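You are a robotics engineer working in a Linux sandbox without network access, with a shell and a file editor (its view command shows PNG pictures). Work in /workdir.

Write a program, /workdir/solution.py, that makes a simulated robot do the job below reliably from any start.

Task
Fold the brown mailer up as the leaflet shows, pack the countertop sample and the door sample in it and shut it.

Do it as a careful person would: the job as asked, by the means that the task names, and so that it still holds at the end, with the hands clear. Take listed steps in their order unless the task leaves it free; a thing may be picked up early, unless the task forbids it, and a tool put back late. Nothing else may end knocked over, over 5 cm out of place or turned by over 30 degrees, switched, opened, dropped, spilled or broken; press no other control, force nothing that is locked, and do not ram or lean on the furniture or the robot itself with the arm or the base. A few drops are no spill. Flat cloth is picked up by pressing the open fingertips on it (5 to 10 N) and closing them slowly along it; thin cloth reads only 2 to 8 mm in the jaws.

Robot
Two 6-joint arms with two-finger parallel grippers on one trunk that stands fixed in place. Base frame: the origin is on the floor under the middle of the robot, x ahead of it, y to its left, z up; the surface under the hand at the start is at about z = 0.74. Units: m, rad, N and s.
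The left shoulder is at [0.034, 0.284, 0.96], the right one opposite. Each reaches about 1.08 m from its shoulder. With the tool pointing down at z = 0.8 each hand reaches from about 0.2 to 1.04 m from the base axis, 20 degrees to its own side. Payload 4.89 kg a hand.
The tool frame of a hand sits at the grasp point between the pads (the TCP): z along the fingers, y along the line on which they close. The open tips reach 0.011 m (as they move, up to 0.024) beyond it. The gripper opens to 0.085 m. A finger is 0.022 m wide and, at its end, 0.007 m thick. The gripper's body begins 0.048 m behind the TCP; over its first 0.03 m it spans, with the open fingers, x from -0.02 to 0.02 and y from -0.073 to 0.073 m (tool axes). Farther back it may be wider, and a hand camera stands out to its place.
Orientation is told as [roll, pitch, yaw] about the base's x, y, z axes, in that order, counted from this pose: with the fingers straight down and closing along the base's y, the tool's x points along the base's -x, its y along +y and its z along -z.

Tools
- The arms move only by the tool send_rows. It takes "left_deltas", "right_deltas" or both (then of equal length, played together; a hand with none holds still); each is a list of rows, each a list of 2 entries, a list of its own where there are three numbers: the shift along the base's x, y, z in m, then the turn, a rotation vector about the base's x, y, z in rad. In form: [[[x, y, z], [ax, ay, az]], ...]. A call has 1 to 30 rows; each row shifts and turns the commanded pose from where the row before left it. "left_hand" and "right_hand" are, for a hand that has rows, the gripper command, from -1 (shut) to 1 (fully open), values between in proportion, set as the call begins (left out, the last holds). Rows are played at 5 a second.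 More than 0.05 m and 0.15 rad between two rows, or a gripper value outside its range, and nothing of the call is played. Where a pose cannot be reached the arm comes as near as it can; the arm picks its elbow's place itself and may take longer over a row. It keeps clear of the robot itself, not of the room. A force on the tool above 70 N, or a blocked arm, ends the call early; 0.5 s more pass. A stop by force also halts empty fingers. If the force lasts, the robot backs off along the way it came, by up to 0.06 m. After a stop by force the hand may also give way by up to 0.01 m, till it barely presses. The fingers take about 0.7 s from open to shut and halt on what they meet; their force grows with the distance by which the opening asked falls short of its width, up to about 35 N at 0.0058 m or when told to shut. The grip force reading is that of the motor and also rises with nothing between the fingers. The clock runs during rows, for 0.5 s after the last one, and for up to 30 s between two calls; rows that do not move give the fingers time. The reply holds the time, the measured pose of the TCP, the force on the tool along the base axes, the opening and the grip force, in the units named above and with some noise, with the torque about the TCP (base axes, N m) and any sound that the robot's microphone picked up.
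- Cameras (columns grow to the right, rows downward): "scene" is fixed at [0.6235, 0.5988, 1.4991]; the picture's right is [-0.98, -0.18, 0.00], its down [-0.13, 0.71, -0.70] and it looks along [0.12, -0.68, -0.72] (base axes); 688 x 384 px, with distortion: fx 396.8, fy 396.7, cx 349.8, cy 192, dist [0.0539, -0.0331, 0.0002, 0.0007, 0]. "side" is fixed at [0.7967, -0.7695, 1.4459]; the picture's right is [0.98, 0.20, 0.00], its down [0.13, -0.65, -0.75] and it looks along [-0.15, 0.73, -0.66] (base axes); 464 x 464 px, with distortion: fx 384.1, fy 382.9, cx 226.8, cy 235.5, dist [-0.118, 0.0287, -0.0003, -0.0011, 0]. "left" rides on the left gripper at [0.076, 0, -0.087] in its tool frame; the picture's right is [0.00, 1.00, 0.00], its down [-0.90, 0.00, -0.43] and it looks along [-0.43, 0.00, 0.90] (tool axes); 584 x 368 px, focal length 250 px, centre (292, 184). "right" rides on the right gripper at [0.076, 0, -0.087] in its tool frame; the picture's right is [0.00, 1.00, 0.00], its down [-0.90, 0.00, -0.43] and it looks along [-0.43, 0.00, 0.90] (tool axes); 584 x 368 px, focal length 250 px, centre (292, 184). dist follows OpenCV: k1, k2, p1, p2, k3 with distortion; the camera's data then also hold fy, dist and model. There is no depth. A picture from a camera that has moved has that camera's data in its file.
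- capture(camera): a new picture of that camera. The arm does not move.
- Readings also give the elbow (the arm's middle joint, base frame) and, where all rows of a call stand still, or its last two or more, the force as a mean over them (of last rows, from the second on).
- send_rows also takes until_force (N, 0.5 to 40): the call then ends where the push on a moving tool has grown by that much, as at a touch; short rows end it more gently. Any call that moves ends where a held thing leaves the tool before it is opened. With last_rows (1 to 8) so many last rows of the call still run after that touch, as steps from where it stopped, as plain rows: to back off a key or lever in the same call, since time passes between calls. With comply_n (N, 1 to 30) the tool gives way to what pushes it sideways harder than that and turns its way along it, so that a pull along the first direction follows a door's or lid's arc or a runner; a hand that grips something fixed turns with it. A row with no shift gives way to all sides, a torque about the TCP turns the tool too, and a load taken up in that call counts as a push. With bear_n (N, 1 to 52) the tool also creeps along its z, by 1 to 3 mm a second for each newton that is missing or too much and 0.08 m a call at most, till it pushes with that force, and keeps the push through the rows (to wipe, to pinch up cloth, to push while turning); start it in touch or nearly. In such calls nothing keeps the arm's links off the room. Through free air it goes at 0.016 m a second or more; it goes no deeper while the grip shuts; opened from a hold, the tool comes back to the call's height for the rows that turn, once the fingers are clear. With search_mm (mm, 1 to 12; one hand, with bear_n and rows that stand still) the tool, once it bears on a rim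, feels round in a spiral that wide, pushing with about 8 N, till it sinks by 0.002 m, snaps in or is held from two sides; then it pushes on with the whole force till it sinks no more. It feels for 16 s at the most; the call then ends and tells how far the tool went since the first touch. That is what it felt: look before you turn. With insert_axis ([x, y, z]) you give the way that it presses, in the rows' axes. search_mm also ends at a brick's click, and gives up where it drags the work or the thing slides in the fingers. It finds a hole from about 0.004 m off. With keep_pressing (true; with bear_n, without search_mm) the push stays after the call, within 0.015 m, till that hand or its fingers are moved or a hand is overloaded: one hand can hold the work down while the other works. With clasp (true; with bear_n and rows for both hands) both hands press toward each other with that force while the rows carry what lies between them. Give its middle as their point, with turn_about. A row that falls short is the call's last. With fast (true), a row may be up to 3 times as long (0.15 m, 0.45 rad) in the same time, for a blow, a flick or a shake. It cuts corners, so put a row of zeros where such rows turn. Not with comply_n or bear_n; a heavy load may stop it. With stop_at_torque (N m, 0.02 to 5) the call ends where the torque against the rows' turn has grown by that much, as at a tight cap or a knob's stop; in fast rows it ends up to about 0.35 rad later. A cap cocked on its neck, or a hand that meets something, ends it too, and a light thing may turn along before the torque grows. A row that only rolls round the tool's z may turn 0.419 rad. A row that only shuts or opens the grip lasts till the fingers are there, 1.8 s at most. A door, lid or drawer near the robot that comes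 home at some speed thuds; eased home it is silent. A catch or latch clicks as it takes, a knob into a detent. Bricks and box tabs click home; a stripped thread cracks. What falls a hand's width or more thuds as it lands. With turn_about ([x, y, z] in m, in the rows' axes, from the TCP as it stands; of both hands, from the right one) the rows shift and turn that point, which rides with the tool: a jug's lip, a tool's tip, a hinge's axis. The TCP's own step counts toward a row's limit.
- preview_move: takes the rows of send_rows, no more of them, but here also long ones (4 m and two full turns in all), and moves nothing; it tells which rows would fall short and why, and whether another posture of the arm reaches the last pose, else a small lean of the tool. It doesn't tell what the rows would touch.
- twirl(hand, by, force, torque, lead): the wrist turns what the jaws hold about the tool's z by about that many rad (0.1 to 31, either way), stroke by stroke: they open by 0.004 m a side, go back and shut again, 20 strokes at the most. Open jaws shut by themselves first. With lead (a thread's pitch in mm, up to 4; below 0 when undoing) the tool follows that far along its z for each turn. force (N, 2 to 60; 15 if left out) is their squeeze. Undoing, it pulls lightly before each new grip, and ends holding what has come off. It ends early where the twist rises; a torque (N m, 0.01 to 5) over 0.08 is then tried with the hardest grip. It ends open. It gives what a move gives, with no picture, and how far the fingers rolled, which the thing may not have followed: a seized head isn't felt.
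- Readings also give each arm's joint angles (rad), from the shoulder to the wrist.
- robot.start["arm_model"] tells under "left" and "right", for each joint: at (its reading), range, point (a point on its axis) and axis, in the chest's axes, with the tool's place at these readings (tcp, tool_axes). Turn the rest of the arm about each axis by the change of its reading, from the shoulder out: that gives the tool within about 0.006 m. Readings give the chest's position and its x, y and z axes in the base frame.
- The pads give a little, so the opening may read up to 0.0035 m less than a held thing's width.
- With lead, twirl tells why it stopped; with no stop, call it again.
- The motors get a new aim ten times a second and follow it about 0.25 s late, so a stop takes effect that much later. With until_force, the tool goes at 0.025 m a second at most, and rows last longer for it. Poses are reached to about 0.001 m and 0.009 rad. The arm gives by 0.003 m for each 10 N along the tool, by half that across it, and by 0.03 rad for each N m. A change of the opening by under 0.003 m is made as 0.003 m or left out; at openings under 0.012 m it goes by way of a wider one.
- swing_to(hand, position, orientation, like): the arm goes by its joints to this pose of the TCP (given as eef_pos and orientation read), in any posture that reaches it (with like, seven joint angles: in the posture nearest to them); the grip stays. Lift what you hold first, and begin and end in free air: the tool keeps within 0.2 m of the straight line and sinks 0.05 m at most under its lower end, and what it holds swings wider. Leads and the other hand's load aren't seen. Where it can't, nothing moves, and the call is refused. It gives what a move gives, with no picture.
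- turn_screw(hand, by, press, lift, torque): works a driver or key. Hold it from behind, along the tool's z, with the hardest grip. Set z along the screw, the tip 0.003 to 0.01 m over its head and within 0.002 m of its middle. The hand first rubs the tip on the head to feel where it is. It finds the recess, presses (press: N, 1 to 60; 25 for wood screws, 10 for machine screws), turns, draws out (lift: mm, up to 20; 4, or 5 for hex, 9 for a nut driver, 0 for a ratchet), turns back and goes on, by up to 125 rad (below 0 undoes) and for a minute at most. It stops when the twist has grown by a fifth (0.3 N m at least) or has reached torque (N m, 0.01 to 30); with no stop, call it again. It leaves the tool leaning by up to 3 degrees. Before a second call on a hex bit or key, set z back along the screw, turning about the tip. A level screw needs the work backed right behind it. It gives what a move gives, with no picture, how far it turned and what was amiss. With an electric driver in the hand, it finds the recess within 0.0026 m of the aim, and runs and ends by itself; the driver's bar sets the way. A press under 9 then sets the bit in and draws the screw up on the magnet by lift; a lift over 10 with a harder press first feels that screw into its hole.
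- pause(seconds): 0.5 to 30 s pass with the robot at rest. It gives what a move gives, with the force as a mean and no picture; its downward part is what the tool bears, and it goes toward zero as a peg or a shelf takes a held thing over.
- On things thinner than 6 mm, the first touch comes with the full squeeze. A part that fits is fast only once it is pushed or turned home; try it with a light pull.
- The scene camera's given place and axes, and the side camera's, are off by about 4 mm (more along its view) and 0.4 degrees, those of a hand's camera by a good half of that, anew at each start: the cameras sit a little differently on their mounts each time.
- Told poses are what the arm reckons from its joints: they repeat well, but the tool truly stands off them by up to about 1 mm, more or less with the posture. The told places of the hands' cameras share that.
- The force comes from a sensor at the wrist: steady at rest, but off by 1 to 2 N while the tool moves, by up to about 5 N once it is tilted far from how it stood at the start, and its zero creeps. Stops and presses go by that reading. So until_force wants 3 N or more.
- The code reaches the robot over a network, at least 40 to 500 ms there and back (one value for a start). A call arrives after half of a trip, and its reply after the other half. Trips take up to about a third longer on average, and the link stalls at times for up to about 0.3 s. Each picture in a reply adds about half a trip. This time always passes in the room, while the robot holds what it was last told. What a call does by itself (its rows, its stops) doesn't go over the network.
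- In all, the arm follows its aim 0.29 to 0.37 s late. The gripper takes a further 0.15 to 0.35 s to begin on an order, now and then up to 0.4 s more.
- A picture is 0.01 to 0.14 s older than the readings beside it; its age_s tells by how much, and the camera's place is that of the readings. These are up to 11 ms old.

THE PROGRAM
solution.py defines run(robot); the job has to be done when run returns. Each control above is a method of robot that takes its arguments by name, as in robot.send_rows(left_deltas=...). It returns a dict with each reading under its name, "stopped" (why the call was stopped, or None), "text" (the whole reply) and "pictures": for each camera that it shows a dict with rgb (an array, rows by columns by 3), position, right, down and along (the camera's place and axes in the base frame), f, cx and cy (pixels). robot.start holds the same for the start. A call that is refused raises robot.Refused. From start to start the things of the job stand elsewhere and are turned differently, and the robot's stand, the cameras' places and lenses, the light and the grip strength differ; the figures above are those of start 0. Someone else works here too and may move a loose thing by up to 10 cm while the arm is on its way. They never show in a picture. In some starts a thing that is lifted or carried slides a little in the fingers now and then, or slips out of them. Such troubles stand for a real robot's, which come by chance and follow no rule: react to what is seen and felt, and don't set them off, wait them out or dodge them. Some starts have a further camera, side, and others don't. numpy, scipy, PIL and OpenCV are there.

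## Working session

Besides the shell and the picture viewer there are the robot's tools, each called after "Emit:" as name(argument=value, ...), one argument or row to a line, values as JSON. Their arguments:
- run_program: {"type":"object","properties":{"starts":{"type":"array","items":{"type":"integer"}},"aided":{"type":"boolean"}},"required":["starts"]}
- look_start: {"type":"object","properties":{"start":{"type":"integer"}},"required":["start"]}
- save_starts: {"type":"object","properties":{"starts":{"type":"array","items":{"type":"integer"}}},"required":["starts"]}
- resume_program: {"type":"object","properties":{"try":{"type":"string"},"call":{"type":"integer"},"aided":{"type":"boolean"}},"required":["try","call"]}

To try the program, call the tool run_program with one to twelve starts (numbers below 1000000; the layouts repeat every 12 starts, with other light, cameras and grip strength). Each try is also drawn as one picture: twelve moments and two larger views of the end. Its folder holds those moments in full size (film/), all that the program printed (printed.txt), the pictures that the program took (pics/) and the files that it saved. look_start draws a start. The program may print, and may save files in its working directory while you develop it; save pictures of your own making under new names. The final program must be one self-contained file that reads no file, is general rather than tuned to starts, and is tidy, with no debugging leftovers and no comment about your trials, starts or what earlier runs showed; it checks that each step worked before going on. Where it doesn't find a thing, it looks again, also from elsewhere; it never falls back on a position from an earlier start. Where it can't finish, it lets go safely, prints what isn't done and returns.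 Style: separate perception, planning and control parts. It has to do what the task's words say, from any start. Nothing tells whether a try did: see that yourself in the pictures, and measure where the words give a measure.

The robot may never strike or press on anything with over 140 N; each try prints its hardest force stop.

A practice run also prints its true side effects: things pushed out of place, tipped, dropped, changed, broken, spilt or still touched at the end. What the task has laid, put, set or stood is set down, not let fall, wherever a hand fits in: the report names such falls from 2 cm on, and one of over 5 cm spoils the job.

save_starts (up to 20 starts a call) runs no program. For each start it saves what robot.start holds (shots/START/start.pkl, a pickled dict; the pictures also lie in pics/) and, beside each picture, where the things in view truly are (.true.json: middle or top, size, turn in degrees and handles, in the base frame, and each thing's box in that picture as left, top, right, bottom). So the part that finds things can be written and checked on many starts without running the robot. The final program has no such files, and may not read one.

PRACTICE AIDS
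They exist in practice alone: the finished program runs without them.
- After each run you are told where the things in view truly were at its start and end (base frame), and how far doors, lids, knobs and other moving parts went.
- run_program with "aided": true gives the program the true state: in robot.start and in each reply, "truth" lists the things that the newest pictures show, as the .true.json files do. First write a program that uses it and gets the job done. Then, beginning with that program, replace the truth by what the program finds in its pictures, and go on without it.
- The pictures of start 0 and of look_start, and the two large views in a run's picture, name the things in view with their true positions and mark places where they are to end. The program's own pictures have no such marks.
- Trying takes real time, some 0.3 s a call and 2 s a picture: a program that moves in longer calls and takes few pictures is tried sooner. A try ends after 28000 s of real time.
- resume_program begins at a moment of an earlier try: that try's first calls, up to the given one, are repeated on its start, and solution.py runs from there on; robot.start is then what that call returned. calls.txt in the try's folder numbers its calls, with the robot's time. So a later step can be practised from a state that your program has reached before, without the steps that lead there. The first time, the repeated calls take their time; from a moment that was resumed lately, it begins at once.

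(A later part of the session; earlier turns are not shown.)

```bash
cd /workdir && cat src/3_plan.py src/4_control.py
```

```text
# ======================================================================================
# Planning
# ======================================================================================

def path_rows(starts, paths, step, turn):
    """Cut {hand: [poses]} into short rows; the hands reach their n-th poses together."""
    rows, here = [], dict(starts)
    for k in range(max(len(path) for path in paths.values())):
        goals = {hand: path[min(k, len(path) - 1)] for hand, path in paths.items()}
        legs = {hand: (goal.p - here[hand].p, turn_between(here[hand].R, goal.R))
                for hand, goal in goals.items()}
        count = max(max(np.linalg.norm(shift) / step, np.degrees(np.linalg.norm(spin)) / turn, 1)
                    for shift, spin in legs.values())
        count = int(np.ceil(count - 1e-6))
        for share in np.arange(1, count + 1) / count:
            rows.append({hand: Pose(here[hand].p + shift * share,
                                    Rotation.from_rotvec(spin * share).as_matrix() @ here[hand].R)
                         for hand, (shift, spin) in legs.items()})
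        here = goals
    return rows


def view_pose(frame, hand, target=(30, 0, 40), distance=370, lean=30, pitch=10):
    """Pose from which the hand's camera shows a target in the part clear of the fingers."""
    R = frame.axes @ rx(-SIDE[hand] * lean) @ ry(-pitch) @ DOWN
    sight = R @ vec(-sin(20), 0, cos(20))
    return Pose(frame.world(target) - sight * distance - R @ vec(76, 0, -87), R)


class ArmModel:
    """Kinematics of one arm, to tell beforehand what it reaches and what room it takes."""

    def __init__(self, start, hand):
        model = start["arm_model"][hand]
        chest, axes = vec(*start["chest position"]) * 1000, np.array(start["chest axes"]).T
        self.moving = [k for k, axis in enumerate(model["axis"]) if np.any(axis)]
        self.rest = np.degrees(model["at"])[self.moving]
        self.limits = np.degrees(model["range"])[self.moving].T + vec(8, -8)[:, None]
        self.points = np.array(model["point"])[self.moving] * 1000 @ axes.T + chest
        self.axes = unit(np.array(model["axis"])[self.moving] @ axes.T)
        self.tool = Pose(axes @ model["tcp"] * 1000 + chest, axes @ np.array(model["tool_axes"]).T)

    def forward(self, joints):
        R, t, points, axes = np.eye(3), np.zeros(3), [], []
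        for point, axis, angle in zip(self.points, self.axes, joints - self.rest):
            points.append(R @ point + t)
            axes.append(R @ axis)
            turn = rot(axis, angle)
            R, t = R @ turn, t + R @ (point - turn @ point)
        return Pose(R @ self.tool.p + t, R @ self.tool.R), np.array(points), np.array(axes)

    def solve(self, pose, joints):
        """Joint angles near the given ones for a pose; None if there are none."""
        for _ in range(12):
            tool, points, axes = self.forward(joints)
            error = np.r_[(pose.p - tool.p) / 500, turn_between(tool.R, pose.R)]
            if np.linalg.norm(error) < 2e-3:
                return joints
            slopes = np.c_[np.cross(axes, tool.p - points) / 500, axes]
            change = np.degrees(np.linalg.solve(slopes @ slopes.T + 1e-4 * np.eye(6), slopes @ error))
            joints = np.clip(joints + change * min(1, 25 / np.abs(change).max()), *self.limits)
        return None

    def spheres(self, joints):
        """Centres and radii of spheres that enclose the arm from the elbow to the fingers."""
        tool, points, _ = self.forward(joints)
        wrist, palm = backed_off(tool, 242).p, backed_off(tool, 65).p
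        chain = [(points[2], points[3], 58), (points[3], points[4], 48), (points[4], wrist, 48),
                 (wrist, palm, 46), (palm - tool.R[:, 1] * 35, palm + tool.R[:, 1] * 35, 38),
                 (palm, tool.p, 25), (palm, tool.p + tool.R @ vec(82, 0, -100), 26)]
        return np.vstack([np.c_[np.linspace(a, b, 6), np.full(6, radius)] for a, b, radius in chain])


class Reach:
    """Tries tool paths on the models of both arms."""

    def __init__(self, start):
        self.arms = {hand: ArmModel(start, hand) for hand in HANDS}

    def poses_made(self, joints, paths):
        """How many of the paths' poses the arms get to while staying apart."""
        joints = {hand: joints[hand][arm.moving] for hand, arm in self.arms.items()}
        here = {hand: self.arms[hand].forward(joints[hand])[0] for hand in paths}
        count = max(len(path) for path in paths.values())
        for k in range(count):
            goals = {hand: [path[min(k, len(path) - 1)]] for hand, path in paths.items()}
            for here in path_rows(here, goals, 90, 30):
                joints.update({hand: self.arms[hand].solve(pose, joints[hand]) for hand, pose in here.items()})
                if any(angles is None for angles in joints.values()):
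                    return k
                if len(paths) == 2 and self.gap(joints) < 15:
                    return k
        return count

    def gap(self, joints):
        left, right = (self.arms[hand].spheres(joints[hand]) for hand in HANDS)
        return (np.linalg.norm(left[:, None, :3] - right[:, :3], axis=2) - left[:, 3:] - right[:, 3]).min()

    def allows(self, joints, paths):
        return self.poses_made(joints, paths) == max(len(path) for path in paths.values())


# ---- Where the work is done -----------------------------------------------------------

OVERHANG_U = 23
BLANK_MIDDLE = vec(61, 0, 0)


def free_span(table, blank):
    """How far the free strip along the table's edge goes to the right and to the left."""
    cells = table.frame.local(table_grid(table.frame))
    u, v = cells[..., 0], cells[..., 1]
    taken = ndimage.binary_opening(~table.free & (u > 15) & (u < 380), np.ones((4, 4)))
    middle = table.frame.local(blank.origin)[1]
    return (v[taken & (v < middle)].max(initial=middle - 800),
            v[taken & (v > middle)].min(initial=middle + 800))


def work_place(table, blank):
    """The blank's place for folding: lid away from the robot, front over the table's edge.

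    The overhang lets a finger get under the front wall and under the side flaps.
    """
    right, left = free_span(table, blank)
    low, high = right + 360, left - 400
    ahead = table.frame.local((table.frame.origin[0], 30, 0))[1]
    v = np.clip(ahead, low, high) if low < high else (low + high) / 2
    return Mailer(table.frame.world((OVERHANG_U, v, 0)), table.frame.yaw)


def edge_u(table, box, v):
    """Where the table's edge crosses the mailer's line at v."""
    return -table.frame.local(box.world((0, v, 0)))[0] / cos(box.yaw - table.frame.yaw)


def blank_route(table, blank, goal):
    """Places from the blank's to the goal that keep it on the free part of the table."""
    right, left = free_span(table, goal)
    turn = wrap(goal.yaw - blank.yaw)
    first, last = (table.frame.local(place.world(BLANK_MIDDLE)) for place in (blank, goal))
    now = table.frame.local(blank.world(BLANK_CORNERS))
    low = min(right + 25, now[:, 1].min())
    far, high = max(420, now[:, 0].max()), max(left - 25, now[:, 1].max())
    count = int(max(abs(turn) / 5, np.linalg.norm(last - first) / 25)) + 1
    route = []
    for share in np.arange(1, count + 1) / count:
        yaw = blank.yaw + turn * share
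        corners = (BLANK_CORNERS - BLANK_MIDDLE) @ rz(yaw - table.frame.yaw).T
        middle = first + (last - first) * min(1, share * max(1, abs(turn) / 60))
        middle[0] = min(middle[0], far - corners[:, 0].max())
        if share < 1:
            middle[1] = np.clip(middle[1], low - corners[:, 1].min(), high - corners[:, 1].max())
        route.append(Mailer(table.frame.world(middle) - rz(yaw) @ BLANK_MIDDLE, yaw))
    return route


# Inner corners of the blank's outline: a fingertip's place in each, and the way out of it.
FRONT_NOOK, BACK_NOOK, WING_NOOK = ((-74.5, 160), (-6, 6)), ((74.5, 160), (6, 6)), ((136, 130), (2, 12))
CAGES = ((FRONT_NOOK, BACK_NOOK), (BACK_NOOK, FRONT_NOOK), (FRONT_NOOK, WING_NOOK),
         (WING_NOOK, FRONT_NOOK), (WING_NOOK, WING_NOOK))
Stroke = namedtuple("Stroke", "above down along away end")


def off_place(goal, box):
    """The mailer's offset from a goal: along u, along v and its turn."""
    return vec(*goal.local(box.origin)[:2], wrap(box.yaw - goal.yaw))


def plan_slide(reach, joints, table, blank, goal):
    """The next stroke toward the goal.

    A cage has some play, so it stops a little short; the rest is a straight push from one side.
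    """
    offset = off_place(goal, blank)
    if (np.abs(offset) < (45, 20, 7)).all():
        route = [Mailer(goal.world((0, offset[1], 0)), goal.yaw)]
        pairs = [(BACK_NOOK if offset[0] > 0 else FRONT_NOOK,) * 2]
    else:
        route, pairs = blank_route(table, blank, Mailer(goal.world((10, 0, 0)), goal.yaw)), CAGES
    return plan_stroke(reach, joints, table, blank, route, pairs)


def plan_stroke(reach, joints, table, blank, route, pairs):
    """Two fingertips in nooks take the blank along; choose the pair that gets it farthest."""
    best, best_count = None, 0
    for pair, flip in itertools.product(pairs, (1, -1)):
        nooks = {hand: np.array(nook) * (1, SIDE[hand] * flip) for hand, nook in zip(HANDS, pair)}
        across = blank.axes[:2, :2] @ (nooks["left"][0] - nooks["right"][0])
        if abs(wrap(heading(across) - 90)) > 75:
            continue
        R = rz(wrap(blank.yaw, 180) - blank.yaw) @ DOWN

        def tips(place, hand, out=0, lift=0):
            u, v = nooks[hand][0] + nooks[hand][1] * out
            return place.tips_at((u, v, table.touch[hand] - 1.5 + lift), R)

        paths = {hand: [tips(blank, hand, 1, 60)] + [tips(place, hand) for place in [blank] + route]
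                 for hand in HANDS}
        count = reach.poses_made(joints, paths) - 2
        if count > best_count:
            end, best_count = route[count - 1], count
            best = Stroke({hand: paths[hand][:1] for hand in HANDS},
                          {hand: [tips(blank, hand, 1, 2)] for hand in HANDS},
                          {hand: paths[hand][1:count + 2] for hand in HANDS},
                          {hand: [tips(end, hand, 0.5), tips(end, hand, 0.5, 60)] for hand in HANDS}, end)
        if best_count == len(route):
            break
    return best


# ---- Samples --------------------------------------------------------------------------

Grasp = namedtuple("Grasp", "hand pose held")
GRASP_OPENING, HOVER = 63, 110
GRIPPER_POINTS = np.vstack([part.mean(0) + (part - part.mean(0)) * share
                            for part in gripper_parts(GRASP_OPENING) + [
                                block((-55, -20, 20, 60, 100), (-17, 17), (-122, -85)),
                                block((-30, 30), (-30, 30), (-100, -140, -180))]
                            for share in (1, 0.6)])


def keep_out(table, route):
    """Cells that the blank sweeps or that the hands need for folding it."""
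    goal = route[-1]
    room = [goal.world([(-130, -v, 0), (u, -v, 0), (u, v, 0), (-130, v, 0)]) for u, v in ((320, 190), (70, 240))]
    return footprint(table.frame, [shape for place in route for shape in outlines_of(place)] + room, 14)


def room_at(table, pose, box, others):
    """Least distance from the gripper at a pose to the mailer, other samples and other things."""
    points = GRIPPER_POINTS @ pose.R.T + pose.p
    gaps = [MAILER_PLATES.gaps(list(box.placements().values()), points[points[:, 2] > box.origin[2] + 12])]
    gaps += [SAMPLE_PLATES["countertop sample"].gaps([(other.axes, other.origin)], points) for other in others]
    cells = np.round((table.frame.local(points) - table.frame.local(table_grid(table.frame)[0, 0])) / CELL)
    apart = ndimage.map_coordinates(table.room, cells[:, :2].T, order=0, mode="nearest")
    return min(min(gap.min() for gap in gaps), apart.min() + 20)


def grasp_pose(sample, lean, tilt=0):
    """Fingers across the sample's middle, the wrist leaning toward the camera's side."""
    R = rx(tilt) @ ry(-lean) @ DOWN
    low = sample.tips_over(0, 0, 3.5, R, 50 if tilt else 0)
    return sample.shifted(low, 8 * sin(lean), 0, 0)


def plan_grasp(reach, joints, table, box, sample, others):
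    """The reachable grasp with enough room that is the plainest; None if there is none."""
    options = []
    for half_turn, lean, tilt in itertools.product((0, 180), (13, 22, 30), (0, 7, -7)):
        faced = Frame(sample.origin, wrap(sample.yaw + half_turn))
        if abs(faced.yaw) < 125:
            pose, square = grasp_pose(faced, lean, tilt), grasp_pose(faced, lean)
            held = Pose((faced.origin - square.p) @ square.R, square.R.T @ faced.axes)
            room = min(room_at(table, place, box, others) for place in (pose, raised(pose, 50)))
            cost = abs(faced.yaw) / 10 + lean / 3 + 2 * abs(tilt) + 4 * max(0, 10 - room)
            options.append((cost, room, pose, held))
    nearer = "left" if sample.origin[1] > box.origin[1] + 10 else "right"
    for hand in (nearer, OTHER[nearer]):
        for _, room, pose, held in sorted(options, key=lambda option: option[0]):
            if room > 1 and reach.allows(joints, {hand: [backed_off(pose, HOVER), pose, raised(pose, 80)]}):
                return Grasp(hand, pose, held)
    return None


def carrying(held, place):
    """The tool's pose that puts a held sample at a place."""
    R = place.axes @ held.R.T
    return Pose(place.origin - R @ held.p, R)


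def parking_places(table, avoid, sample, others):
    """Free places for a sample, with room for the fingers, the nearest first."""
    blocked = avoid | (table.room < 25) | (table.frame.local(table_grid(table.frame))[..., 0] < 30)
    if others:
        blocked |= footprint(table.frame, [outline_of(other) for other in others], 30)
    grid, places = table_grid(table.frame), []
    for turn in (0, 90, -45, 45):
        shape = stamp((31, 31), [SAMPLE_OUTLINE @ rz(turn)[:2, :2].T], -15 * CELL)
        fits = cv2.dilate(blocked.astype(np.uint8), shape.astype(np.uint8)) == 0
        for spot, room in zip(grid[::5, ::5][fits[::5, ::5]], table.room[::5, ::5][fits[::5, ::5]]):
            cost = np.linalg.norm(spot - sample.origin) + 2 * max(0, 100 - room) + max(0, spot[0] - 780)
            places.append((cost + abs(turn) / 3, Frame(spot, table.frame.yaw + turn)))
    return [place for _, place in sorted(places, key=lambda option: option[0])]


# ======================================================================================
# Control
# ======================================================================================

class Arms:
    """Plays tool paths on the robot and keeps track of the commanded poses."""

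    def __init__(self, robot):
        self.robot, self.reply = robot, robot.start
        self.aim, self.clicks, self.carrier = {}, 0, None
        self.settle(*HANDS)

    def pose(self, hand):
        turn = Rotation.from_euler("xyz", self.reply[hand + "_orientation"]).as_matrix()
        return Pose(vec(*self.reply[hand + "_eef_pos"]) * 1000, turn @ DOWN)
< truncated lines 301-493 >
...    box.tips_over(100, 215, 90, pointing(-110, 45, -90)), box.shifted(at(43, 50), 20, 120, 15)]
        else:
            way_in = [box.tips_over(-125, -90, 130, pointing(-10, 68)), box.shifted(at(35), -15, 0, 10)]
        first = 43 if end > 0 else 35
        arms.move_both({holder: [hold(90)], hand: way_in[:1]}, {holder: 76, hand: 0})
        arms.move(holder, hold(4), step=25)
        arms.hold_down(holder)
        arms.move(hand, *way_in[1:], at(first, 50))
        arms.move(hand, *[at(angle) for angle in np.linspace(first, 138, 6)])
        for newtons in (30, 34):
            arms.press(hand, newtons, box.axes @ vec(-end * sin(30), 0, -cos(30)), rows=8)
        arms.move(hand, at(125, 52), step=15)
        arms.settle(hand)
        arms.move(hand, *[at(angle, 50) for angle in np.linspace(120, 70, 4)])
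        if end > 0:
            arms.move(hand, box.shifted(at(70, 50), 15, 130, 20), *way_in[1::-1])
        else:
            arms.move(hand, box.shifted(at(70, 50), -20, 0, 10), way_in[0])
        arms.lift_off(holder, 15)
        self.shift(box, holder, -20, 0, 110)

    def straighten_back(self, box):
        """Nudge the back wall upright by the wing; a worked crease stays where it is put."""
        def at(angle):
            return self.behind_wall(box, 1, angle, 130, 105, pointing(-125, 30, -90))

        self.arms.move("left", box.shifted(at(58), -60, 85, 0), box.shifted(at(58), 0, 70, 0), at(58))
        self.arms.move("left", at(70), at(82))
        self.arms.move("left", at(92), step=8)
        self.arms.move("left", at(80), box.shifted(at(80), 0, 75, 0))

    def straighten_front(self, box):
        def at(angle):
            return self.behind_wall(box, -1, angle, 54, 45, pointing(-60, 45, -90))

        self.arms.move("left", box.tips_over(-20, 200, 110, pointing(-85, 45, -90)),
                       box.shifted(at(58), -20, 60, 40), at(58))
        self.arms.move("left", at(78))
        self.arms.move("left", at(89), step=4)
        self.arms.move("left", at(70), box.shifted(at(70), -10, 120, 30))

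    # ---- Ears and side walls ----

    def pin_base(self, box, worker):
        """The other hand stands on the base, away from the side that is worked on."""
        arms, holder, side, R = self.arms, OTHER[worker], SIDE[worker], ry(-10) @ DOWN

        def hold(u, v, z):
            return box.tips_over(u, -side * v, z, R, 34)

        arms.move_both({worker: [box.tips_over(-15, side * 190, 110, pointing(-side * 90, 50, -side * 90))],
                        holder: [hold(-20, 70, 140)]}, {worker: 0, holder: 34})
        arms.move(holder, hold(-12, 33, 100), hold(0, 33, 40))
        arms.move(holder, hold(5, 33, 4), step=15)
        arms.hold_down(holder)

    def unpin_base(self, box, worker):
        holder = OTHER[worker]
        self.arms.lift_off(holder)
        above = box.shifted(self.arms.aim[holder], -15, 0, 80)
        self.arms.move(holder, above, box.shifted(above, 0, 0, 10), box.shifted(above, -10, -SIDE[worker] * 110, 40))

    def fold_ear(self, box, hand, end):
        """Sweep an ear round till it lies on its wall; it springs back to about square."""
        side, wall = SIDE[hand], box.folds["back wall" if end > 0 else "front wall"]
        up, inward = vec(end * cos(wall), 0, sin(wall)), vec(-end * sin(wall), 0, cos(wall))
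        outward = vec(0, side, 0)

        def at(angle):
            azimuth = -side * (90 + end * np.interp(angle, (0, 60, 130), (15, 0, -15)))
            point = (vec(end * HALF_U, side * 94, CARD / 2) + 24 * up
                     + 40 * (cos(angle) * outward + sin(angle) * inward))
            return box.tips_against(point, sin(angle) * outward - cos(angle) * inward,
                                    pointing(azimuth, 45, -side * 90))

        self.arms.move(hand, box.shifted(at(-45), 0, side * 30, 60), at(-45))
        self.arms.move(hand, *[at(a) for a in np.r_[np.linspace(-45, 100, 11), np.linspace(110, 175, 11)]])
        self.arms.move(hand, *[at(a) for a in np.linspace(175, 75, 6)], box.shifted(at(75), 0, side * 45, 25))

    def roll_side(self, box, hand):
        """Lift the side flap with one finger, then wrap it over the ears between both."""
        arms, side, opening = self.arms, SIDE[hand], 46

        def upper_finger(u, v, z, R):
            toward = R[:, 1] * (1 if R[1, 1] * side < 0 else -1)
            return box.tips_at(vec(u, side * v, z) - toward * (opening + FINGER_THICKNESS) / 2, R, opening)

        def lift(angle):
            R = pointing(-side * np.interp(angle, (35, 80), (72, 90)), np.interp(angle, (60, 90), (22, 15)),
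                         -side * 90)
            radius = np.interp(angle, (0, 90), (117, 112))
            u = np.interp(angle, (35, 85), (edge_u(self.table, box, side * 225) - 26, -3))
            return upper_finger(u, HALF_V + radius * cos(angle) + 4 * sin(angle),
                                CARD / 2 + radius * sin(angle) - 4 * cos(angle), R)

        def wrap_over(v, z):
            dip = max(15, np.degrees(np.arcsin(min(1, (102 - v) / 49.5))))
            return upper_finger(-3, v, z, pointing(-side * 90, dip, -side * 90))

        def astride(v, z, width):
            return box.tips_at((0, side * v, z), DOWN, width)

        arms.move(hand, box.shifted(lift(-10), 0, side * 36, 120), opening=opening)
        arms.move(hand, box.shifted(lift(-10), 0, side * 36, 0))
        arms.move(hand, lift(-10), step=20)
        arms.move(hand, *[lift(angle) for angle in np.linspace(0, 88, 9)])
        arms.move(hand, *[wrap_over(*p) for p in ((93, 111), (85, 108), (77, 102), (70, 96), (65, 89), (61, 81))],
                  turn=5)
        self.unpin_base(box, hand)
        arms.move(hand, *[wrap_over(*p) for p in ((58, 70), (56, 60), (54, 50), (53, 36))], step=8, turn=5)
        arms.move(hand, astride(79, 24, opening), step=10)
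        arms.move(hand, astride(82, 7, 36), opening=36, step=4)
        arms.move(hand, astride(88, 7, 36), opening=24, step=2)
        arms.move(hand, astride(94, 7, 0), opening=0, step=2)
        if not 6 < arms.opening(hand) < 14:
            raise Trouble("the side wall is not between the fingers")
        arms.press(hand, 30, rows=10)
        arms.grip({hand: 28})
        arms.settle(hand)
        self.shift(box, hand, 0, 0, 90)
        arms.settle(hand)

    def seat_tabs(self, box, hand):
        """Press on the wall's top till its tabs are in their slots."""
        def over(z):
            return box.tips_at((5, SIDE[hand] * 93, z), DOWN)

        self.arms.move(hand, over(95), opening=0)
        self.arms.move(hand, over(72), step=8)
        self.arms.press(hand, 18, rows=8)
        self.arms.lift_off(hand, 25)

    def slide_box(self, box, goal):
        """Take the mailer by its raised front wall and slide it."""
        arms, wall = self.arms, box.folds["front wall"]

        def astride(place, radius):
            return place.tips_at((-HALF_U - radius * cos(wall), 0, CARD / 2 + radius * sin(wall)),
                                 ry(wall - 90) @ rz(90) @ DOWN)

        self.stand_aside("left", box.origin, goal.origin)
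        arms.move("right", astride(box, 130), astride(box, 85), opening=36)
        arms.move("right", astride(box, 30), step=25)
        self.pinch_card("right")
        arms.move("right", astride(goal, 30), step=15, turn=3)
        arms.grip({"right": 24})
        arms.move("right", astride(goal, 120))

    # ---- Lid ----

    @staticmethod
    def lid_frame(lid):
        """The lid's hinge and axes: x its outer normal, z from the hinge to the flap."""
        return Pose(vec(HALF_U + 0.5, 0, WALL + CARD / 2), ry(-lid))

    def flap_frame(self, lid, flap):
        hinge, axes = self.lid_frame(lid)
        return Pose(hinge + axes[:, 2] * LID, ry(-lid - flap))

    @staticmethod
    def lid_tilt(box):
        return box.folds["lid"] + box.folds["back wall"] - 90

    def crease_flap(self, box):
        """Bend the tuck flap over in the right hand while the left holds the box."""
        arms, holder, lid = self.arms, rx(-25) @ DOWN, self.lid_tilt(box)

        def at(flap):
            hinge, axes = self.flap_frame(lid, flap)
            return box.tips_at(hinge + axes @ vec(0, -20, 16), axes @ rz(90) @ DOWN)

        start = box.folds["tuck flap"]
        arms.move_both({"right": [box.shifted(backed_off(at(start), 65), -80, -30, 0), backed_off(at(start), 65)],
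                        "left": [box.tips_over(-10, 150, 150, holder), box.tips_over(-10, 97, 85, holder)]},
                       {"right": 40, "left": 0})
        arms.move("left", box.tips_over(-10, 97, 70, holder), step=8)
        arms.hold_down("left", 12)
        arms.move("right", at(start), step=25)
        self.pinch_card("right")
        arms.move("right", *[at(flap) for flap in np.linspace(start, 84, 12)[1:]])
        arms.move("right", *[at(flap) for flap in np.linspace(84, 45, 6)[1:]])
        arms.grip({"right": 25})
        arms.move("right", backed_off(at(45), 60), step=20)
        arms.lift_off("left", 30)

    def on_wing(self, box, hand, wing, lid):
        side, (hinge, axes) = SIDE[hand], self.lid_frame(lid)
        swing = rz(side * wing)
        return box.tips_at(hinge + axes @ (vec(0, side * 86.5, 70) + swing @ vec(0, side * 33, 0)),
                           axes @ swing @ rx(-side * 26) @ rz(-side * 90) @ DOWN)

    def fold_wings(self, box):
        """Take both wings, turn them in and bring the lid down till they dip into the box."""
        arms, lid = self.arms, self.lid_tilt(box)
        first = {hand: box.folds[hand + " wing"] for hand in HANDS}

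        def both(stages, back=0):
            return {hand: [backed_off(self.on_wing(box, hand, first[hand] + share * (92 - first[hand]), tilt), back)
                           for share, tilt in stages] for hand in HANDS}

        arms.move_both({hand: [box.shifted(poses[0], -90, 0, 20)] for hand, poses in both([(0, lid)], 60).items()},
                       {hand: 40 for hand in HANDS})
        arms.move_both(both([(0, lid)], 58), step=25)
        arms.move_both(both([(0, lid)]), step=25)
        self.pinch_card(*HANDS)
        arms.move_both(both([(share, lid) for share in np.linspace(0, 1, 13)[1:]]))
        arms.move_both(both([(1, tilt) for tilt in np.linspace(lid, 45, 8)[1:]]))

    def leave_wing(self, box, hand):
        at = self.on_wing(box, hand, 90, 45)
        self.arms.move(hand, at, at, at, opening=18)
        self.arms.move(hand, backed_off(at, 50), step=20)
        self.shift(box, hand, 0, SIDE[hand] * 100, 10)

    def astride_crease(self, box, lid, flap, reach):
        """Pose and opening with one fingertip on the lid and the other on the flap."""
        hinge, axes = self.lid_frame(lid)
        on_lid = hinge + axes @ vec(CARD / 2, -25, LID - 50)
        hinge, axes = self.flap_frame(lid, flap)
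        on_flap = hinge + axes @ vec(CARD / 2, -25, reach)
        opening, y = np.linalg.norm(on_flap - on_lid), unit(on_flap - on_lid)
        z = vec(-y[2], 0, y[0])
        return box.tips_at((on_lid + on_flap) / 2, np.c_[np.cross(y, z), y, z], opening), opening

    def tuck_flap(self, box, holding_wings):
        """Fold the flap in under the lid and lower both till the flap is behind the front wall."""
        arms = self.arms
        if holding_wings:
            self.leave_wing(box, "right")
        pose, opening = self.astride_crease(box, 45, 50, 38)
        arms.move("right", box.tips_over(-50, -170, 200, pointing(30, 70, -40), opening), backed_off(pose, 40),
                  opening=opening)
        arms.move("right", pose, step=15)
        if holding_wings:
            self.leave_wing(box, "left")
        R = pointing(-115, 40, -90)
        fence = box.tips_against(vec(HALF_U + 1, -5, 25), vec(1, 0, 0), R)
        arms.move("left", box.tips_over(-20, 220, 170, pointing(-100, 50, -90)), box.tips_over(100, 200, 90, R),
                  box.shifted(fence, 34, 90, 20), box.shifted(fence, 24, 0, 0), opening=0)
        arms.move("left", fence, step=10)
        for stage in ((47, 62, 38), (49, 76, 38), (51, 90, 38), (54, 104, 37), (55, 115, 34), (61, 115, 34),
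                      (66, 113, 34), (70, 108, 34)):
            pose, opening = self.astride_crease(box, *stage)
            before = arms.force("right")
            arms.move("right", pose, opening=opening, step=4, turn=2.3)
            if np.linalg.norm(arms.force("right") - before) > 15:
                raise Trouble("the flap caught on something")
        arms.grip({"right": min(opening + 20, FULL_OPENING)})
        self.shift(box, "right", -5, 0, 60)
        arms.move("left", box.shifted(fence, 24, 0, 0), box.shifted(fence, 34, 90, 20), box.tips_over(100, 200, 110, R))

    def press_lid(self, box):
        def at(lid):
            hinge, axes = self.lid_frame(lid)
            return box.tips_against(hinge + axes[:, 2] * 100, axes[:, 0], pointing(0, 80))

        first = min(self.lid_tilt(box) - 5, 80)
        self.stand_aside("left", box.origin)
        self.arms.move("right", raised(at(first), 50), opening=0)
        self.arms.move("right", at(first), step=20)
        if self.arms.move("right", *[at(lid) for lid in np.linspace(first, 88, 5)[1:]], step=5, until_force=18):
            raise Trouble("the lid does not go down")
        self.arms.press("right", 12, rows=8)
        self.arms.lift_off("right", 30)

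    # ---- Samples ----

    def take(self, hand, pose):
        self.arms.move(hand, raised(pose, 50), raised(pose, 26), opening=GRASP_OPENING, step=25)
        if self.arms.move(hand, pose, step=5, until_force=8):
            raise Trouble("a finger came down on something")
        self.arms.grip({hand: 0})
        if abs(self.arms.opening(hand) - SAMPLE[1] + 1) > 4:
            raise Trouble("the fingers missed the sample")
        self.arms.carrier = hand
        self.arms.move(hand, raised(pose, 14), step=12)

    def set_down(self, hand, pose):
        """Lower the sample till it rests, let go and draw the fingers up."""
        arms = self.arms
        if arms.move(hand, raised(pose, 0.5), step=5, until_force=9) and arms.pose(hand).p[2] > pose.p[2] + 14:
            arms.move(hand, raised(arms.aim[hand], 20), step=10)
            raise Trouble("something is in the sample's way")
        arms.carrier = None
        arms.grip({hand: SAMPLE[1] + 8})
        arms.move(hand, raised(arms.aim[hand], 40), step=20)

    def push_aside(self, box, hand, sample):
        """Push a sample in the box toward the far side wall, to make room for the next."""
        side, R = SIDE[hand], ry(-13) @ DOWN
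        v = side * box.local(sample.origin)[1]

        def at(across, z):
            return box.tips_at((0, side * across, z), R)

        self.arms.move(hand, at(v + 44, 50), opening=0)
        self.arms.move(hand, at(v + 44, 10), step=20)
        self.arms.move(hand, at(-20, 10), step=8)
        self.arms.move(hand, at(-10, 12), at(-10, 12), box.shifted(at(-10, 100), -15, 0, 0))
```

```bash
cd /workdir && cat src/5_job.py; cat mk; cat dev/aid.py
```

```text
# ======================================================================================
# The job
# ======================================================================================

TABLE_HEIGHT = 740
WALLS = {1: "back wall", -1: "front wall"}
EARS = {1: "back ear", -1: "front ear"}
SQUARE = {name: 90.0 for name in PANELS if name.endswith(("wall", "top", "ear"))}


class Job:
    """Does the steps in the leaflet's order and looks after each whether it worked."""

    def __init__(self, robot):
        self.robot, self.arms, self.reach = robot, Arms(robot), Reach(robot.start)
        self.mounts = {hand: np.zeros(6) for hand in HANDS}
        self.box = self.table = self.skills = None
        self.samples, self.packed = {}, {}

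    # ---- Looking ----

    def view(self, hand):
        return View(self.arms.picture(hand), self.mounts[hand], self.arms.pose(hand), self.arms.opening(hand))

    def views_from(self, poses):
        self.arms.move_both({hand: [pose] * 2 for hand, pose in poses.items()}, {hand: FULL_OPENING for hand in poses})
        return [self.view(hand) for hand in poses]

    def look(self, expected=None, **sight):
        """Find the mailer anew; expected gives the creases that have just been worked."""
        frame = Frame(self.box.world(BLANK_MIDDLE) - self.table.frame.axes @ BLANK_MIDDLE, self.table.frame.yaw)
        views = self.views_from({hand: view_pose(frame, hand, **sight) for hand in HANDS})
        self.box = self.read_mailer(views, self.box, expected or {})
        return views

    def read_mailer(self, views, before, expected):
        box, fit = read_mailer(views, before, expected)
        if share_supported(fit) < 0.62 and max(box.folds.values()) < 20:
            box, fit = spot_blank(views, before.origin[2])
        if share_supported(fit) < 0.5:
            raise Trouble("the mailer is not to be seen")
        return box

    def find_blank(self):
        for x, y in ((540, 30), (640, 200), (640, -170)):
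            views = self.views_from({hand: Pose(vec(x, y + side * 220, TABLE_HEIGHT + 340), ry(-8) @ DOWN)
                                     for hand, side in SIDE.items()})
            blank, fit = spot_blank(views, TABLE_HEIGHT)
            if share_supported(fit) > 0.42:
                return blank, views
        raise Trouble("the flat mailer was not found")

    def survey(self):
        """Find the blank, the table and the samples, and calibrate the cameras on the way."""
        arms = self.arms
        blank, views = self.find_blank()
        x, y, _ = blank.world(BLANK_MIDDLE)
        for roll, apart in ((80, 210), (-80, 170)):
            views += self.views_from({hand: Pose(vec(min(x, 720), y + side * apart, TABLE_HEIGHT + 310),
                                                 rz(side * roll) @ DOWN) for hand, side in SIDE.items()})
        frame = Frame((min(x, 720) - 50, y, TABLE_HEIGHT), 0)
        views += self.views_from({hand: view_pose(frame, hand) for hand in HANDS})
        middle = Frame(blank.world((15, 0, 0)), 0)
        arms.move_both({hand: [middle.tips_at((0, side * 105, z), DOWN) for z in (60, 14)]
                        for hand, side in SIDE.items()}, {hand: 0 for hand in HANDS})
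        felt = {}
        for hand in HANDS:
            if not arms.move(hand, raised(arms.aim[hand], -35), step=2.5, until_force=5):
                raise Trouble("the table was not felt")
            felt[hand] = arms.pose(hand).p[2] - tip_length(0) - CARD
        for hand in HANDS:
            arms.lift_off(hand, 20)
        height = np.mean(list(felt.values()))
        self.box, fit = calibrate(views, self.mounts, Mailer((*blank.origin[:2], height), blank.yaw))
        edge = find_table_edge(views[2:6], self.box)
        if share_supported(fit) < 0.7 or edge is None:
            raise Trouble("the pictures of the blank and the table do not agree")
        self.samples = spot_samples(views, edge)
        self.table = map_table(views, edge, self.box, self.samples.values(),
                               {hand: z - height for hand, z in felt.items()})
        self.skills = Skills(arms, self.table)

    def find_sample(self, name):
        """Search the table for a sample from several places."""
        frame = Frame(self.table.frame.world((0, self.table.frame.local(self.box.origin)[1], 0)), self.table.frame.yaw)
        for u, v, pitch in ((60, 250, 8), (170, 230, 0), (-20, 330, 15), (120, 150, 10)):
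            views = self.views_from({hand: frame.tips_at((u, side * v, 290), ry(-pitch) @ DOWN)
                                     for hand, side in SIDE.items()})
            found = spot_samples(views, self.table.frame)
            self.samples.update(found)
            if name in found:
                return
        raise Trouble(f"the {name} was not found")

    # ---- Trying ----

    def back_away(self):
        """From wherever a step broke off, get both hands into free air."""
        arms = self.arms
        arms.settle(*HANDS)
        arms.grip({hand: max(arms.opening(hand), min(arms.opening(hand) + 14, 45)) for hand in HANDS
                   if hand != arms.carrier})
        arms.move_both({hand: [backed_off(arms.aim[hand], 25)] for hand in HANDS}, step=10)
        arms.settle(*HANDS)
        arms.move_both({hand: [backed_off(arms.aim[hand], 60)] for hand in HANDS}, step=20)
        arms.move_both({hand: [raised(arms.aim[hand], max(0, TABLE_HEIGHT + 200 - arms.aim[hand].p[2]))]
                        for hand in HANDS})

    def step(self, what, work, expected, done, tries=3, **sight):
        for _ in range(tries):
            try:
                work()
            except Trouble as trouble:
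                print(f"{what}: {trouble}")
                self.back_away()
            self.look(expected, **sight)
            if done(self.box.folds):
                return
        raise Trouble(f"could not {what}")

    # ---- Samples ----

    def detour(self, box, pose, height):
        """Poses that lead from beside the box round the standing wing to a place on the table."""
        if box.folds["back wall"] < 20:
            return [Pose(vec(*pose.p[:2], box.origin[2] + height), pose.R)] * 2
        u, v, _ = box.local(pose.p)
        wide = np.sign(v) * max(abs(v), 225)
        return [Pose(box.world((-30, np.sign(v) * 215, height)), box.axes @ ry(-13) @ DOWN),
                Pose(box.world((u, wide, height)), pose.R)]

    def pick(self, name):
        """Look at a sample from close by and take it."""
        for _ in range(4):
            if name not in self.samples:
                self.find_sample(name)
                self.look()
            grasp = self.grasp_for(name)
            hover = backed_off(grasp.pose, HOVER)
            self.skills.stand_aside(OTHER[grasp.hand], self.box.origin, hover.p)
            self.arms.move(grasp.hand, *self.detour(self.box, hover, 170), hover, hover, opening=FULL_OPENING)
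            seen = spot_samples([self.view(grasp.hand)], self.samples.pop(name), (-160, 160), (-160, 160), 4)
            if name not in seen:
                self.arms.move(grasp.hand, raised(hover, 160))
                continue
            self.samples[name] = seen[name]
            closer = self.grasp_for(name)
            if closer.hand != grasp.hand or np.linalg.norm(closer.pose.p - grasp.pose.p) > 25:
                self.arms.move(grasp.hand, *self.detour(self.box, hover, 170)[::-1])
                continue
            self.arms.move(grasp.hand, raised(closer.pose, 70))
            del self.samples[name]
            self.skills.take(closer.hand, closer.pose)
            return closer
        raise Trouble(f"the {name} could not be taken")

    def grasp_for(self, name):
        others = [sample for other, sample in self.samples.items() if other != name]
        grasp = plan_grasp(self.reach, self.arms.joints(), self.table, self.box, self.samples[name], others)
        if grasp is None:
            raise Trouble(f"there is no way to grip the {name}")
        return grasp

    def check_hold(self, name, grasp):
        """The grasp as it is now; the sample may have slid in the fingers."""
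        self.arms.wait(grasp.hand, 1)
        held, share = refine_held(self.view(grasp.hand), name, self.arms.pose(grasp.hand), grasp.held)
        print("held", (held.p - grasp.held.p) @ grasp.held.R, np.degrees(turn_between(grasp.held.R, held.R)), round(share, 2))
        return grasp

    def park(self, name, avoid):
        grasp = self.pick(name)
        hand, others = grasp.hand, list(self.samples.values())
        origin = Frame(grasp.pose.p + grasp.pose.R @ grasp.held.p, heading(grasp.pose.R @ grasp.held.R[:, 0]))
        origin.origin[2] = self.table.frame.origin[2]
        for place in parking_places(self.table, avoid, origin, others)[:40]:
            pose = carrying(grasp.held, place)
            if (room_at(self.table, pose, self.box, others) > 5
                    and self.reach.allows(self.arms.joints(), {hand: [raised(pose, 32), pose]})):
                break
        else:
            place, pose = origin, grasp.pose
        way = np.linspace(origin.origin, place.origin)
        height = 32 if any(np.linalg.norm(way - other.origin, axis=1).min() < 120 for other in others) else 14
        self.arms.move(hand, raised(grasp.pose, height), raised(pose, height), step=25)
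        self.skills.set_down(hand, carrying(self.check_hold(name, grasp).held, place))
        self.arms.move(hand, raised(pose, 130))
        self.samples[name] = place

    def put_in(self, name, first):
        grasp = self.pick(name)
        arms, box, hand = self.arms, self.box, grasp.hand
        place = Frame(box.world((3, SIDE[hand] * (-22 if first else 23), CARD)), box.yaw)
        pose = carrying(grasp.held, place)
        _, out = self.detour(box, grasp.pose, grasp.pose.p[2] - box.origin[2] + 32)
        beside = box.shifted(pose, -14, SIDE[hand] * 215 - box.local(pose.p)[1], 30)
        arms.move(hand, raised(grasp.pose, 32), out, beside, step=30)
        grasp = self.check_hold(name, grasp)
        pose = carrying(grasp.held, place)
        arms.move(hand, box.shifted(pose, -14, SIDE[hand] * 175 - box.local(pose.p)[1], 82),
                  box.shifted(pose, -14, 0, 82), raised(pose, 80), step=25)
        grasp = self.check_hold(name, grasp)
        pose = carrying(grasp.held, place)
        arms.move(hand, raised(pose, 78), step=10)
        self.skills.set_down(hand, pose)
        if first:
            self.skills.push_aside(box, hand, place)
        else:
            self.skills.shift(box, hand, -15, 0, 70)

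    # ---- The leaflet's steps ----

    def lay_out(self):
        """Bring the blank to the work place, first taking the samples out of its way."""
        goal = work_place(self.table, self.box)
        for _ in range(10):
            if (np.abs(off_place(goal, self.box)) < (4, 20, 1.5)).all():
                return
            route = blank_route(self.table, self.box, goal)
            avoid = keep_out(self.table, [self.box] + route)
            try:
                for name in SAMPLE_PLATES:
                    if name not in self.samples:
                        self.find_sample(name)
                    if (footprint(self.table.frame, [outline_of(self.samples[name])]) & avoid).any():
                        self.park(name, avoid)
                        self.look()
                stroke = plan_slide(self.reach, self.arms.joints(), self.table, self.box, goal)
                if stroke is None:
                    raise Trouble("the blank's corners are out of reach")
                self.skills.slide_blank(stroke)
                self.box = stroke.end
            except Trouble as trouble:
                print(f"lay the blank out: {trouble}")
                self.back_away()
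            self.look()
        raise Trouble("could not bring the blank to the table's edge")

    def raise_walls(self):
        skills = self.skills
        self.step("raise the back wall", lambda: skills.raise_back(self.box),
                  {"back wall": 56, "lid": 0}, lambda folds: folds["back wall"] > 46)
        self.step("raise the front wall", lambda: skills.raise_front(self.box),
                  {"front wall": 48}, lambda folds: folds["front wall"] > 39)
        for end, wall in WALLS.items():
            self.step(f"crease the {wall}", lambda: skills.crease_wall(self.box, end),
                      {wall: 83, **{f"{hand} {EARS[end]}": -14 for hand in HANDS}},
                      lambda folds: folds[wall] >= 76)

    def fold_ears(self, hand):
        ears = {end: f"{hand} {ear}" for end, ear in EARS.items()}

        def work():
            self.skills.pin_base(self.box, hand)
            for end, ear in ears.items():
                if self.box.folds[ear] < 72:
                    self.skills.fold_ear(self.box, hand, end)
            if hand == "left":
                self.skills.straighten_back(self.box)
                self.skills.straighten_front(self.box)
            self.skills.unpin_base(self.box, hand)

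        upright = 85 if hand == "left" else 76
        self.step(f"fold the {hand} ears", work,
                  {**{ear: 87 for ear in ears.values()}, **{wall: upright for wall in WALLS.values()}},
                  lambda folds: min(folds[ear] for ear in ears.values()) >= 72)

    def slide_to(self, goal, tolerance):
        def there(_):
            return (np.abs(off_place(goal, self.box)) < tolerance).all()

        def work():
            self.skills.slide_box(self.box, goal)
            self.box = Mailer(goal.origin, goal.yaw, self.box.folds)

        if not there(None):
            self.step("slide the mailer into place", work, {}, there)

    def roll_side(self, hand):
        def work():
            if self.box.folds[hand + " inner wall"] < 70:
                self.slide_to(work_place(self.table, self.box), (5, 25, 2.5))
                self.skills.pin_base(self.box, hand)
                self.skills.roll_side(self.box, hand)
            self.skills.seat_tabs(self.box, hand)

        self.step(f"roll the {hand} side wall in", work,
                  {name: 90 for name in SQUARE if not name.startswith(OTHER[hand])},
                  lambda folds: folds[hand + " outer wall"] > 82 and folds[hand + " inner wall"] > 75)

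    def draw_in(self):
        """Slide the box fully onto the table."""
        v = self.table.frame.local(self.box.origin)[1]
        goal = Frame(self.table.frame.world((max(90, 650 - self.table.frame.origin[0]), v, 0)), self.table.frame.yaw)

        self.slide_to(goal, (20, 30, 5))

    def pack(self):
        for first, name in zip((True, False), SAMPLE_PLATES):
            self.step(f"pack the {name}", lambda: self.put_in(name, first), {}, lambda folds: True)

    def shut(self):
        skills, tall = self.skills, {"target": (20, 0, 100), "distance": 380, "pitch": 22}
        self.look({"lid": 0, "tuck flap": 0, "left wing": 0, "right wing": 0}, **tall)
        self.step("crease the tuck flap", lambda: skills.crease_flap(self.box),
                  {"tuck flap": 42, "lid": 0}, lambda folds: folds["tuck flap"] > 27, **tall)

        def tuck():
            skills.fold_wings(self.box)
            skills.tuck_flap(self.box, True)

        self.step("tuck the wings and the flap in", tuck,
                  {"lid": 66, "tuck flap": 103, "left wing": 89, "right wing": 89},
                  lambda folds: folds["lid"] > 61 and folds["lid"] + folds["tuck flap"] > 160, tries=1)
        self.step("shut the lid", lambda: skills.press_lid(self.box), {"lid": 90, "tuck flap": 89},
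                  lambda folds: folds["lid"] > 86)

    def stages(self):
        return [("find the mailer", self.survey),
                ("lay the blank at the table's edge", self.lay_out),
                ("raise the front and back wall", self.raise_walls),
                ("fold the right ears", lambda: self.fold_ears("right")),
                ("fold the left ears", lambda: self.fold_ears("left")),
                ("roll the left side", lambda: self.roll_side("left")),
                ("roll the right side", lambda: self.roll_side("right")),
                ("slide the box onto the table", self.draw_in),
                ("pack the samples", self.pack),
                ("shut the lid", self.shut)]

    def run(self):
        stages = self.stages()
        for k, (_, stage) in enumerate(stages):
            try:
                stage()
            except (Trouble, self.robot.Refused) as trouble:
                print(f"Stopped: {trouble}.")
                print("Not done: " + "; ".join(name for name, _ in stages[k:]) + ".")
                return
        print("The mailer is folded, packed and shut.")


def run(robot):
    Job(robot).run()
#!/usr/bin/env python3
"""mk final | mk [truth] [last=K] [from=TRY:STAGE] [extra=dev/file.py]"""
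import sys,glob,pickle,zlib,base64
src=''.join(open(f).read() for f in sorted(glob.glob('/workdir/src/*.py')))
a=dict((x.split('=')+[''])[:2] for x in sys.argv[1:])
if 'final' not in a:
    state,first='',0
    if 'from' in a:
        t,k=a['from'].split(':'); f=open(glob.glob('/workdir/runs/'+t+'*')[0]+'/state.pkl','rb')
        while True:
            d=pickle.load(f)
            if d['stage']==int(k): break
        first=d['call']; state=base64.b64encode(zlib.compress(pickle.dumps(d))).decode(); print('resume at call',first)
    src+='\n\nUSE_TRUTH=%s; LAST_STAGE=%s; FIRST_CALL=%d; STATE=%r\n'%('truth' in a,a.get('last',99),first,state)+open('/workdir/dev/aid.py').read()
    if 'extra' in a: src+=open('/workdir/'+a['extra']).read()
compile(src,'solution.py','exec'); open('/workdir/solution.py','w').write(src)


# ---- practice only: logging, recording, truth ----
import pickle as _pk, sys as _sys, zlib as _zl, base64 as _b64, traceback as _tb, time as _time
np.set_printoptions(precision=1, suppress=True, linewidth=250)
_log = open('log.txt', 'w'); _truth = {}; _now = {}
_print = print
def say(*a): _log.write(' '.join(str(x) for x in a) + '\n'); _log.flush()
def print(*a): _print(*a); say('!!', *a)
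_SH = {'left': 'L', 'right': 'R', 'front': 'F', 'back': 'B', 'inner': 'i', 'outer': 'o', 'wall': 'w', 'top': 't', 'ear': 'e', 'wing': 'wg', 'tuck': ''}
def _short(n): return ''.join(_SH.get(w, w) for w in n.split())
def _key(n): return 'brown mailer' + ('' if n == 'base' else ' ' + n.replace('wing', 'lid wing'))
def _true_folds(): return {n: _truth[_key(n)]['now'] for n in PANELS if 'now' in _truth.get(_key(n), {})}
def _true_box():
    m = _truth.get('brown mailer')
    return m and Mailer((*vec(*m['centre'][:2]) * 1000, 740), m['yaw'] + 90, _true_folds())
def _fmt(f): return ' '.join('%s=%.0f' % (_short(n), a) for n, a in f.items() if abs(a) >= 1.5)

class Logged:
    def __init__(s, robot):
        s.r, s.Refused, s.start, s.n, s.job, s.last, s.pos = robot, robot.Refused, robot.start, FIRST_CALL, None, {}, {}
        if 'left_eef_pos' not in s.start: s.start = robot.pause(seconds=0.5); s.n += 1
        s.note(robot.start); s.note(s.start)
    def note(s, r):
        t = r.get('truth') or []
        _now.clear(); _now.update({x['name']: x for x in (t.get('things', []) if isinstance(t, dict) else t)}); _truth.update(_now)
    def where(s):
        f, names = _sys._getframe(2), []
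        while f:
            if isinstance(f.f_locals.get('self'), (Skills, Job)) and f.f_code.co_name not in ('shift', 'views_from', 'view'): return f.f_code.co_name
            f = f.f_back
    def capture(s, camera):
        r = s.r.capture(camera=camera); s.n += 1; s.note(r); pic = r['pictures'][camera]; a = s.job.arms
        d = {k: v for k, v in pic.items() if k != 'rgb'}; d['png'] = cv2.imencode('.png', np.ascontiguousarray(pic['rgb']))[1].tobytes()
        with open('rec.pkl', 'ab') as f:
            _pk.dump(dict(tag=s.where(), call=s.n, hand=camera, pic=d, pose=tuple(a.pose(camera)) if camera in HANDS else None, truth=dict(_truth), now=list(_now),
                          opening=a.opening(camera) if camera in HANDS else 0, mount=s.job.mounts.get(camera, np.zeros(6)).copy()), f)
        return r
    def __getattr__(s, name):
        def call(**a):
            r = getattr(s.r, name)(**a); s.n += 1; s.note(r); box = s.job.box or Frame((0, 0, 740), 0); out = []
            for h in HANDS:
                if h + '_deltas' in a or name != 'send_rows':
                    out.append('%s %s F%s o%.0f' % (h[0], box.local(vec(*r[h + '_eef_pos']) * 1000).round().astype(int), (vec(*r[h + '_wrist_force']) @ box.axes).round().astype(int), r[h + '_opening'] * 1000))
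            f = _true_folds(); ch = {n: v for n, v in f.items() if abs(v - s.last.get(n, 0)) >= 2}; s.last.update(ch); mv = []
            for n, t in _now.items():
                if 'centre' in t and 'moves' not in t:
                    p = vec(*vec(*t['centre']) * 1000, t.get('yaw', 0), t.get('tilt', 0))
                    if n in s.pos and np.abs(p - s.pos[n]).max() >= 2: mv.append('%s@%s' % (n.split()[0], p.round().astype(int)))
                    if n not in s.pos or np.abs(p - s.pos[n]).max() >= 2: s.pos[n] = p
            heard = [l for l in r['text'].splitlines() if l.startswith('heard')]
            say(' '.join(('%d %.0fs %s: %s | %s %s %s %s' % (s.n, r['time'], s.where(), ' '.join(out), ' '.join('%s=%.0f' % (_short(n), v) for n, v in ch.items()), ' '.join(mv), ' '.join(heard), 'STOP ' + r['stopped'][:60] if r['stopped'] else '')).split()).replace('[ ', '['))
            return r
        return call

class Practice(Job):
    def __init__(self, robot):
        robot = Logged(robot); robot.job = self
        if STATE: robot.start = {**_pk.loads(_zl.decompress(_b64.b64decode(STATE)))['start'], **robot.start}
        super().__init__(robot); self.first = 0
        if STATE:
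            d = _pk.loads(_zl.decompress(_b64.b64decode(STATE))); self.first = d['stage']
            self.box = Mailer(*d['box']); self.mounts = d['mounts']; self.samples = {n: Frame(*f) for n, f in d['samples'].items()}
            self.table = Table(Frame(*d['frame']), d['free'], d['room'].astype(float), d['touch']); self.skills = Skills(self.arms, self.table)
            self.packed = {n: Frame(*f) for n, f in d.get('packed', {}).items()}
    def save(self, k):
        if not self.table: return
        st = {a: self.robot.start[a] for a in ('arm_model', 'chest position', 'chest axes')}; t = self.table
        with open('state.pkl', 'ab') as f:
            _pk.dump(dict(stage=k, call=self.robot.n, start=st, box=(tuple(self.box.origin), self.box.yaw, self.box.folds), mounts=self.mounts, samples={n: (tuple(f.origin), f.yaw) for n, f in self.samples.items()},
                          packed={n: (tuple(f.origin), f.yaw) for n, f in getattr(self, 'packed', {}).items()},
                          frame=(tuple(t.frame.origin), t.frame.yaw), free=t.free, room=np.minimum(t.room, 250).astype(np.uint8), touch=t.touch), f)
    def read_mailer(self, views, guess, expected, *more):
        t0 = _time.process_time(); true = _true_box()
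        with open('looks.pkl', 'ab') as f: _pk.dump(dict(call=self.robot.n, before=(tuple(guess.origin), guess.yaw, guess.folds), expected=expected), f)
        try: box = super().read_mailer(views, guess, expected, *more)
        except Trouble as e:
            if not (USE_TRUTH and true): raise
            say('   read failed', e); box = guess.folded(expected)
        say('   LOOK %.1fs' % (_time.process_time() - t0), box.origin[:2], '%.1f' % box.yaw, _fmt(box.folds))
        if true:
            say('   err', true.local(box.origin)[:2], '%.1f' % wrap(box.yaw - true.yaw), ' '.join('%s=%.0f(%.0f)' % (_short(n), a, true.folds[n]) for n, a in box.folds.items() if abs(a - true.folds[n]) > 4))
            if USE_TRUTH:
                good = np.linalg.norm(true.local(box.origin)[:2]) < 2.5 and abs(wrap(box.yaw - true.yaw)) < 1.2
                return Mailer((*(box if good else true).origin[:2], guess.origin[2]), (box if good else true).yaw, true.folds)
        return box
    def stages(self):
        def wrapped(k, name, stage):
            def go():
                say('==', k, name, 'from call', self.robot.n); self.save(k); stage()
                if k == 0: say('   box', self.box.origin, self.box.yaw, 'edge', self.table.frame.origin, self.table.frame.yaw, self.table.touch, {n: (f.origin[:2], round(f.yaw)) for n, f in self.samples.items()}, 'span', free_span(self.table, self.box))
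                if k == LAST_STAGE: self.save(k + 1)
            return name, go
        return [wrapped(k, *s) for k, s in enumerate(super().stages())][self.first:LAST_STAGE + 1]

def run(robot):
    try: Practice(robot).run()
    except Exception: say(_tb.format_exc()); raise
```

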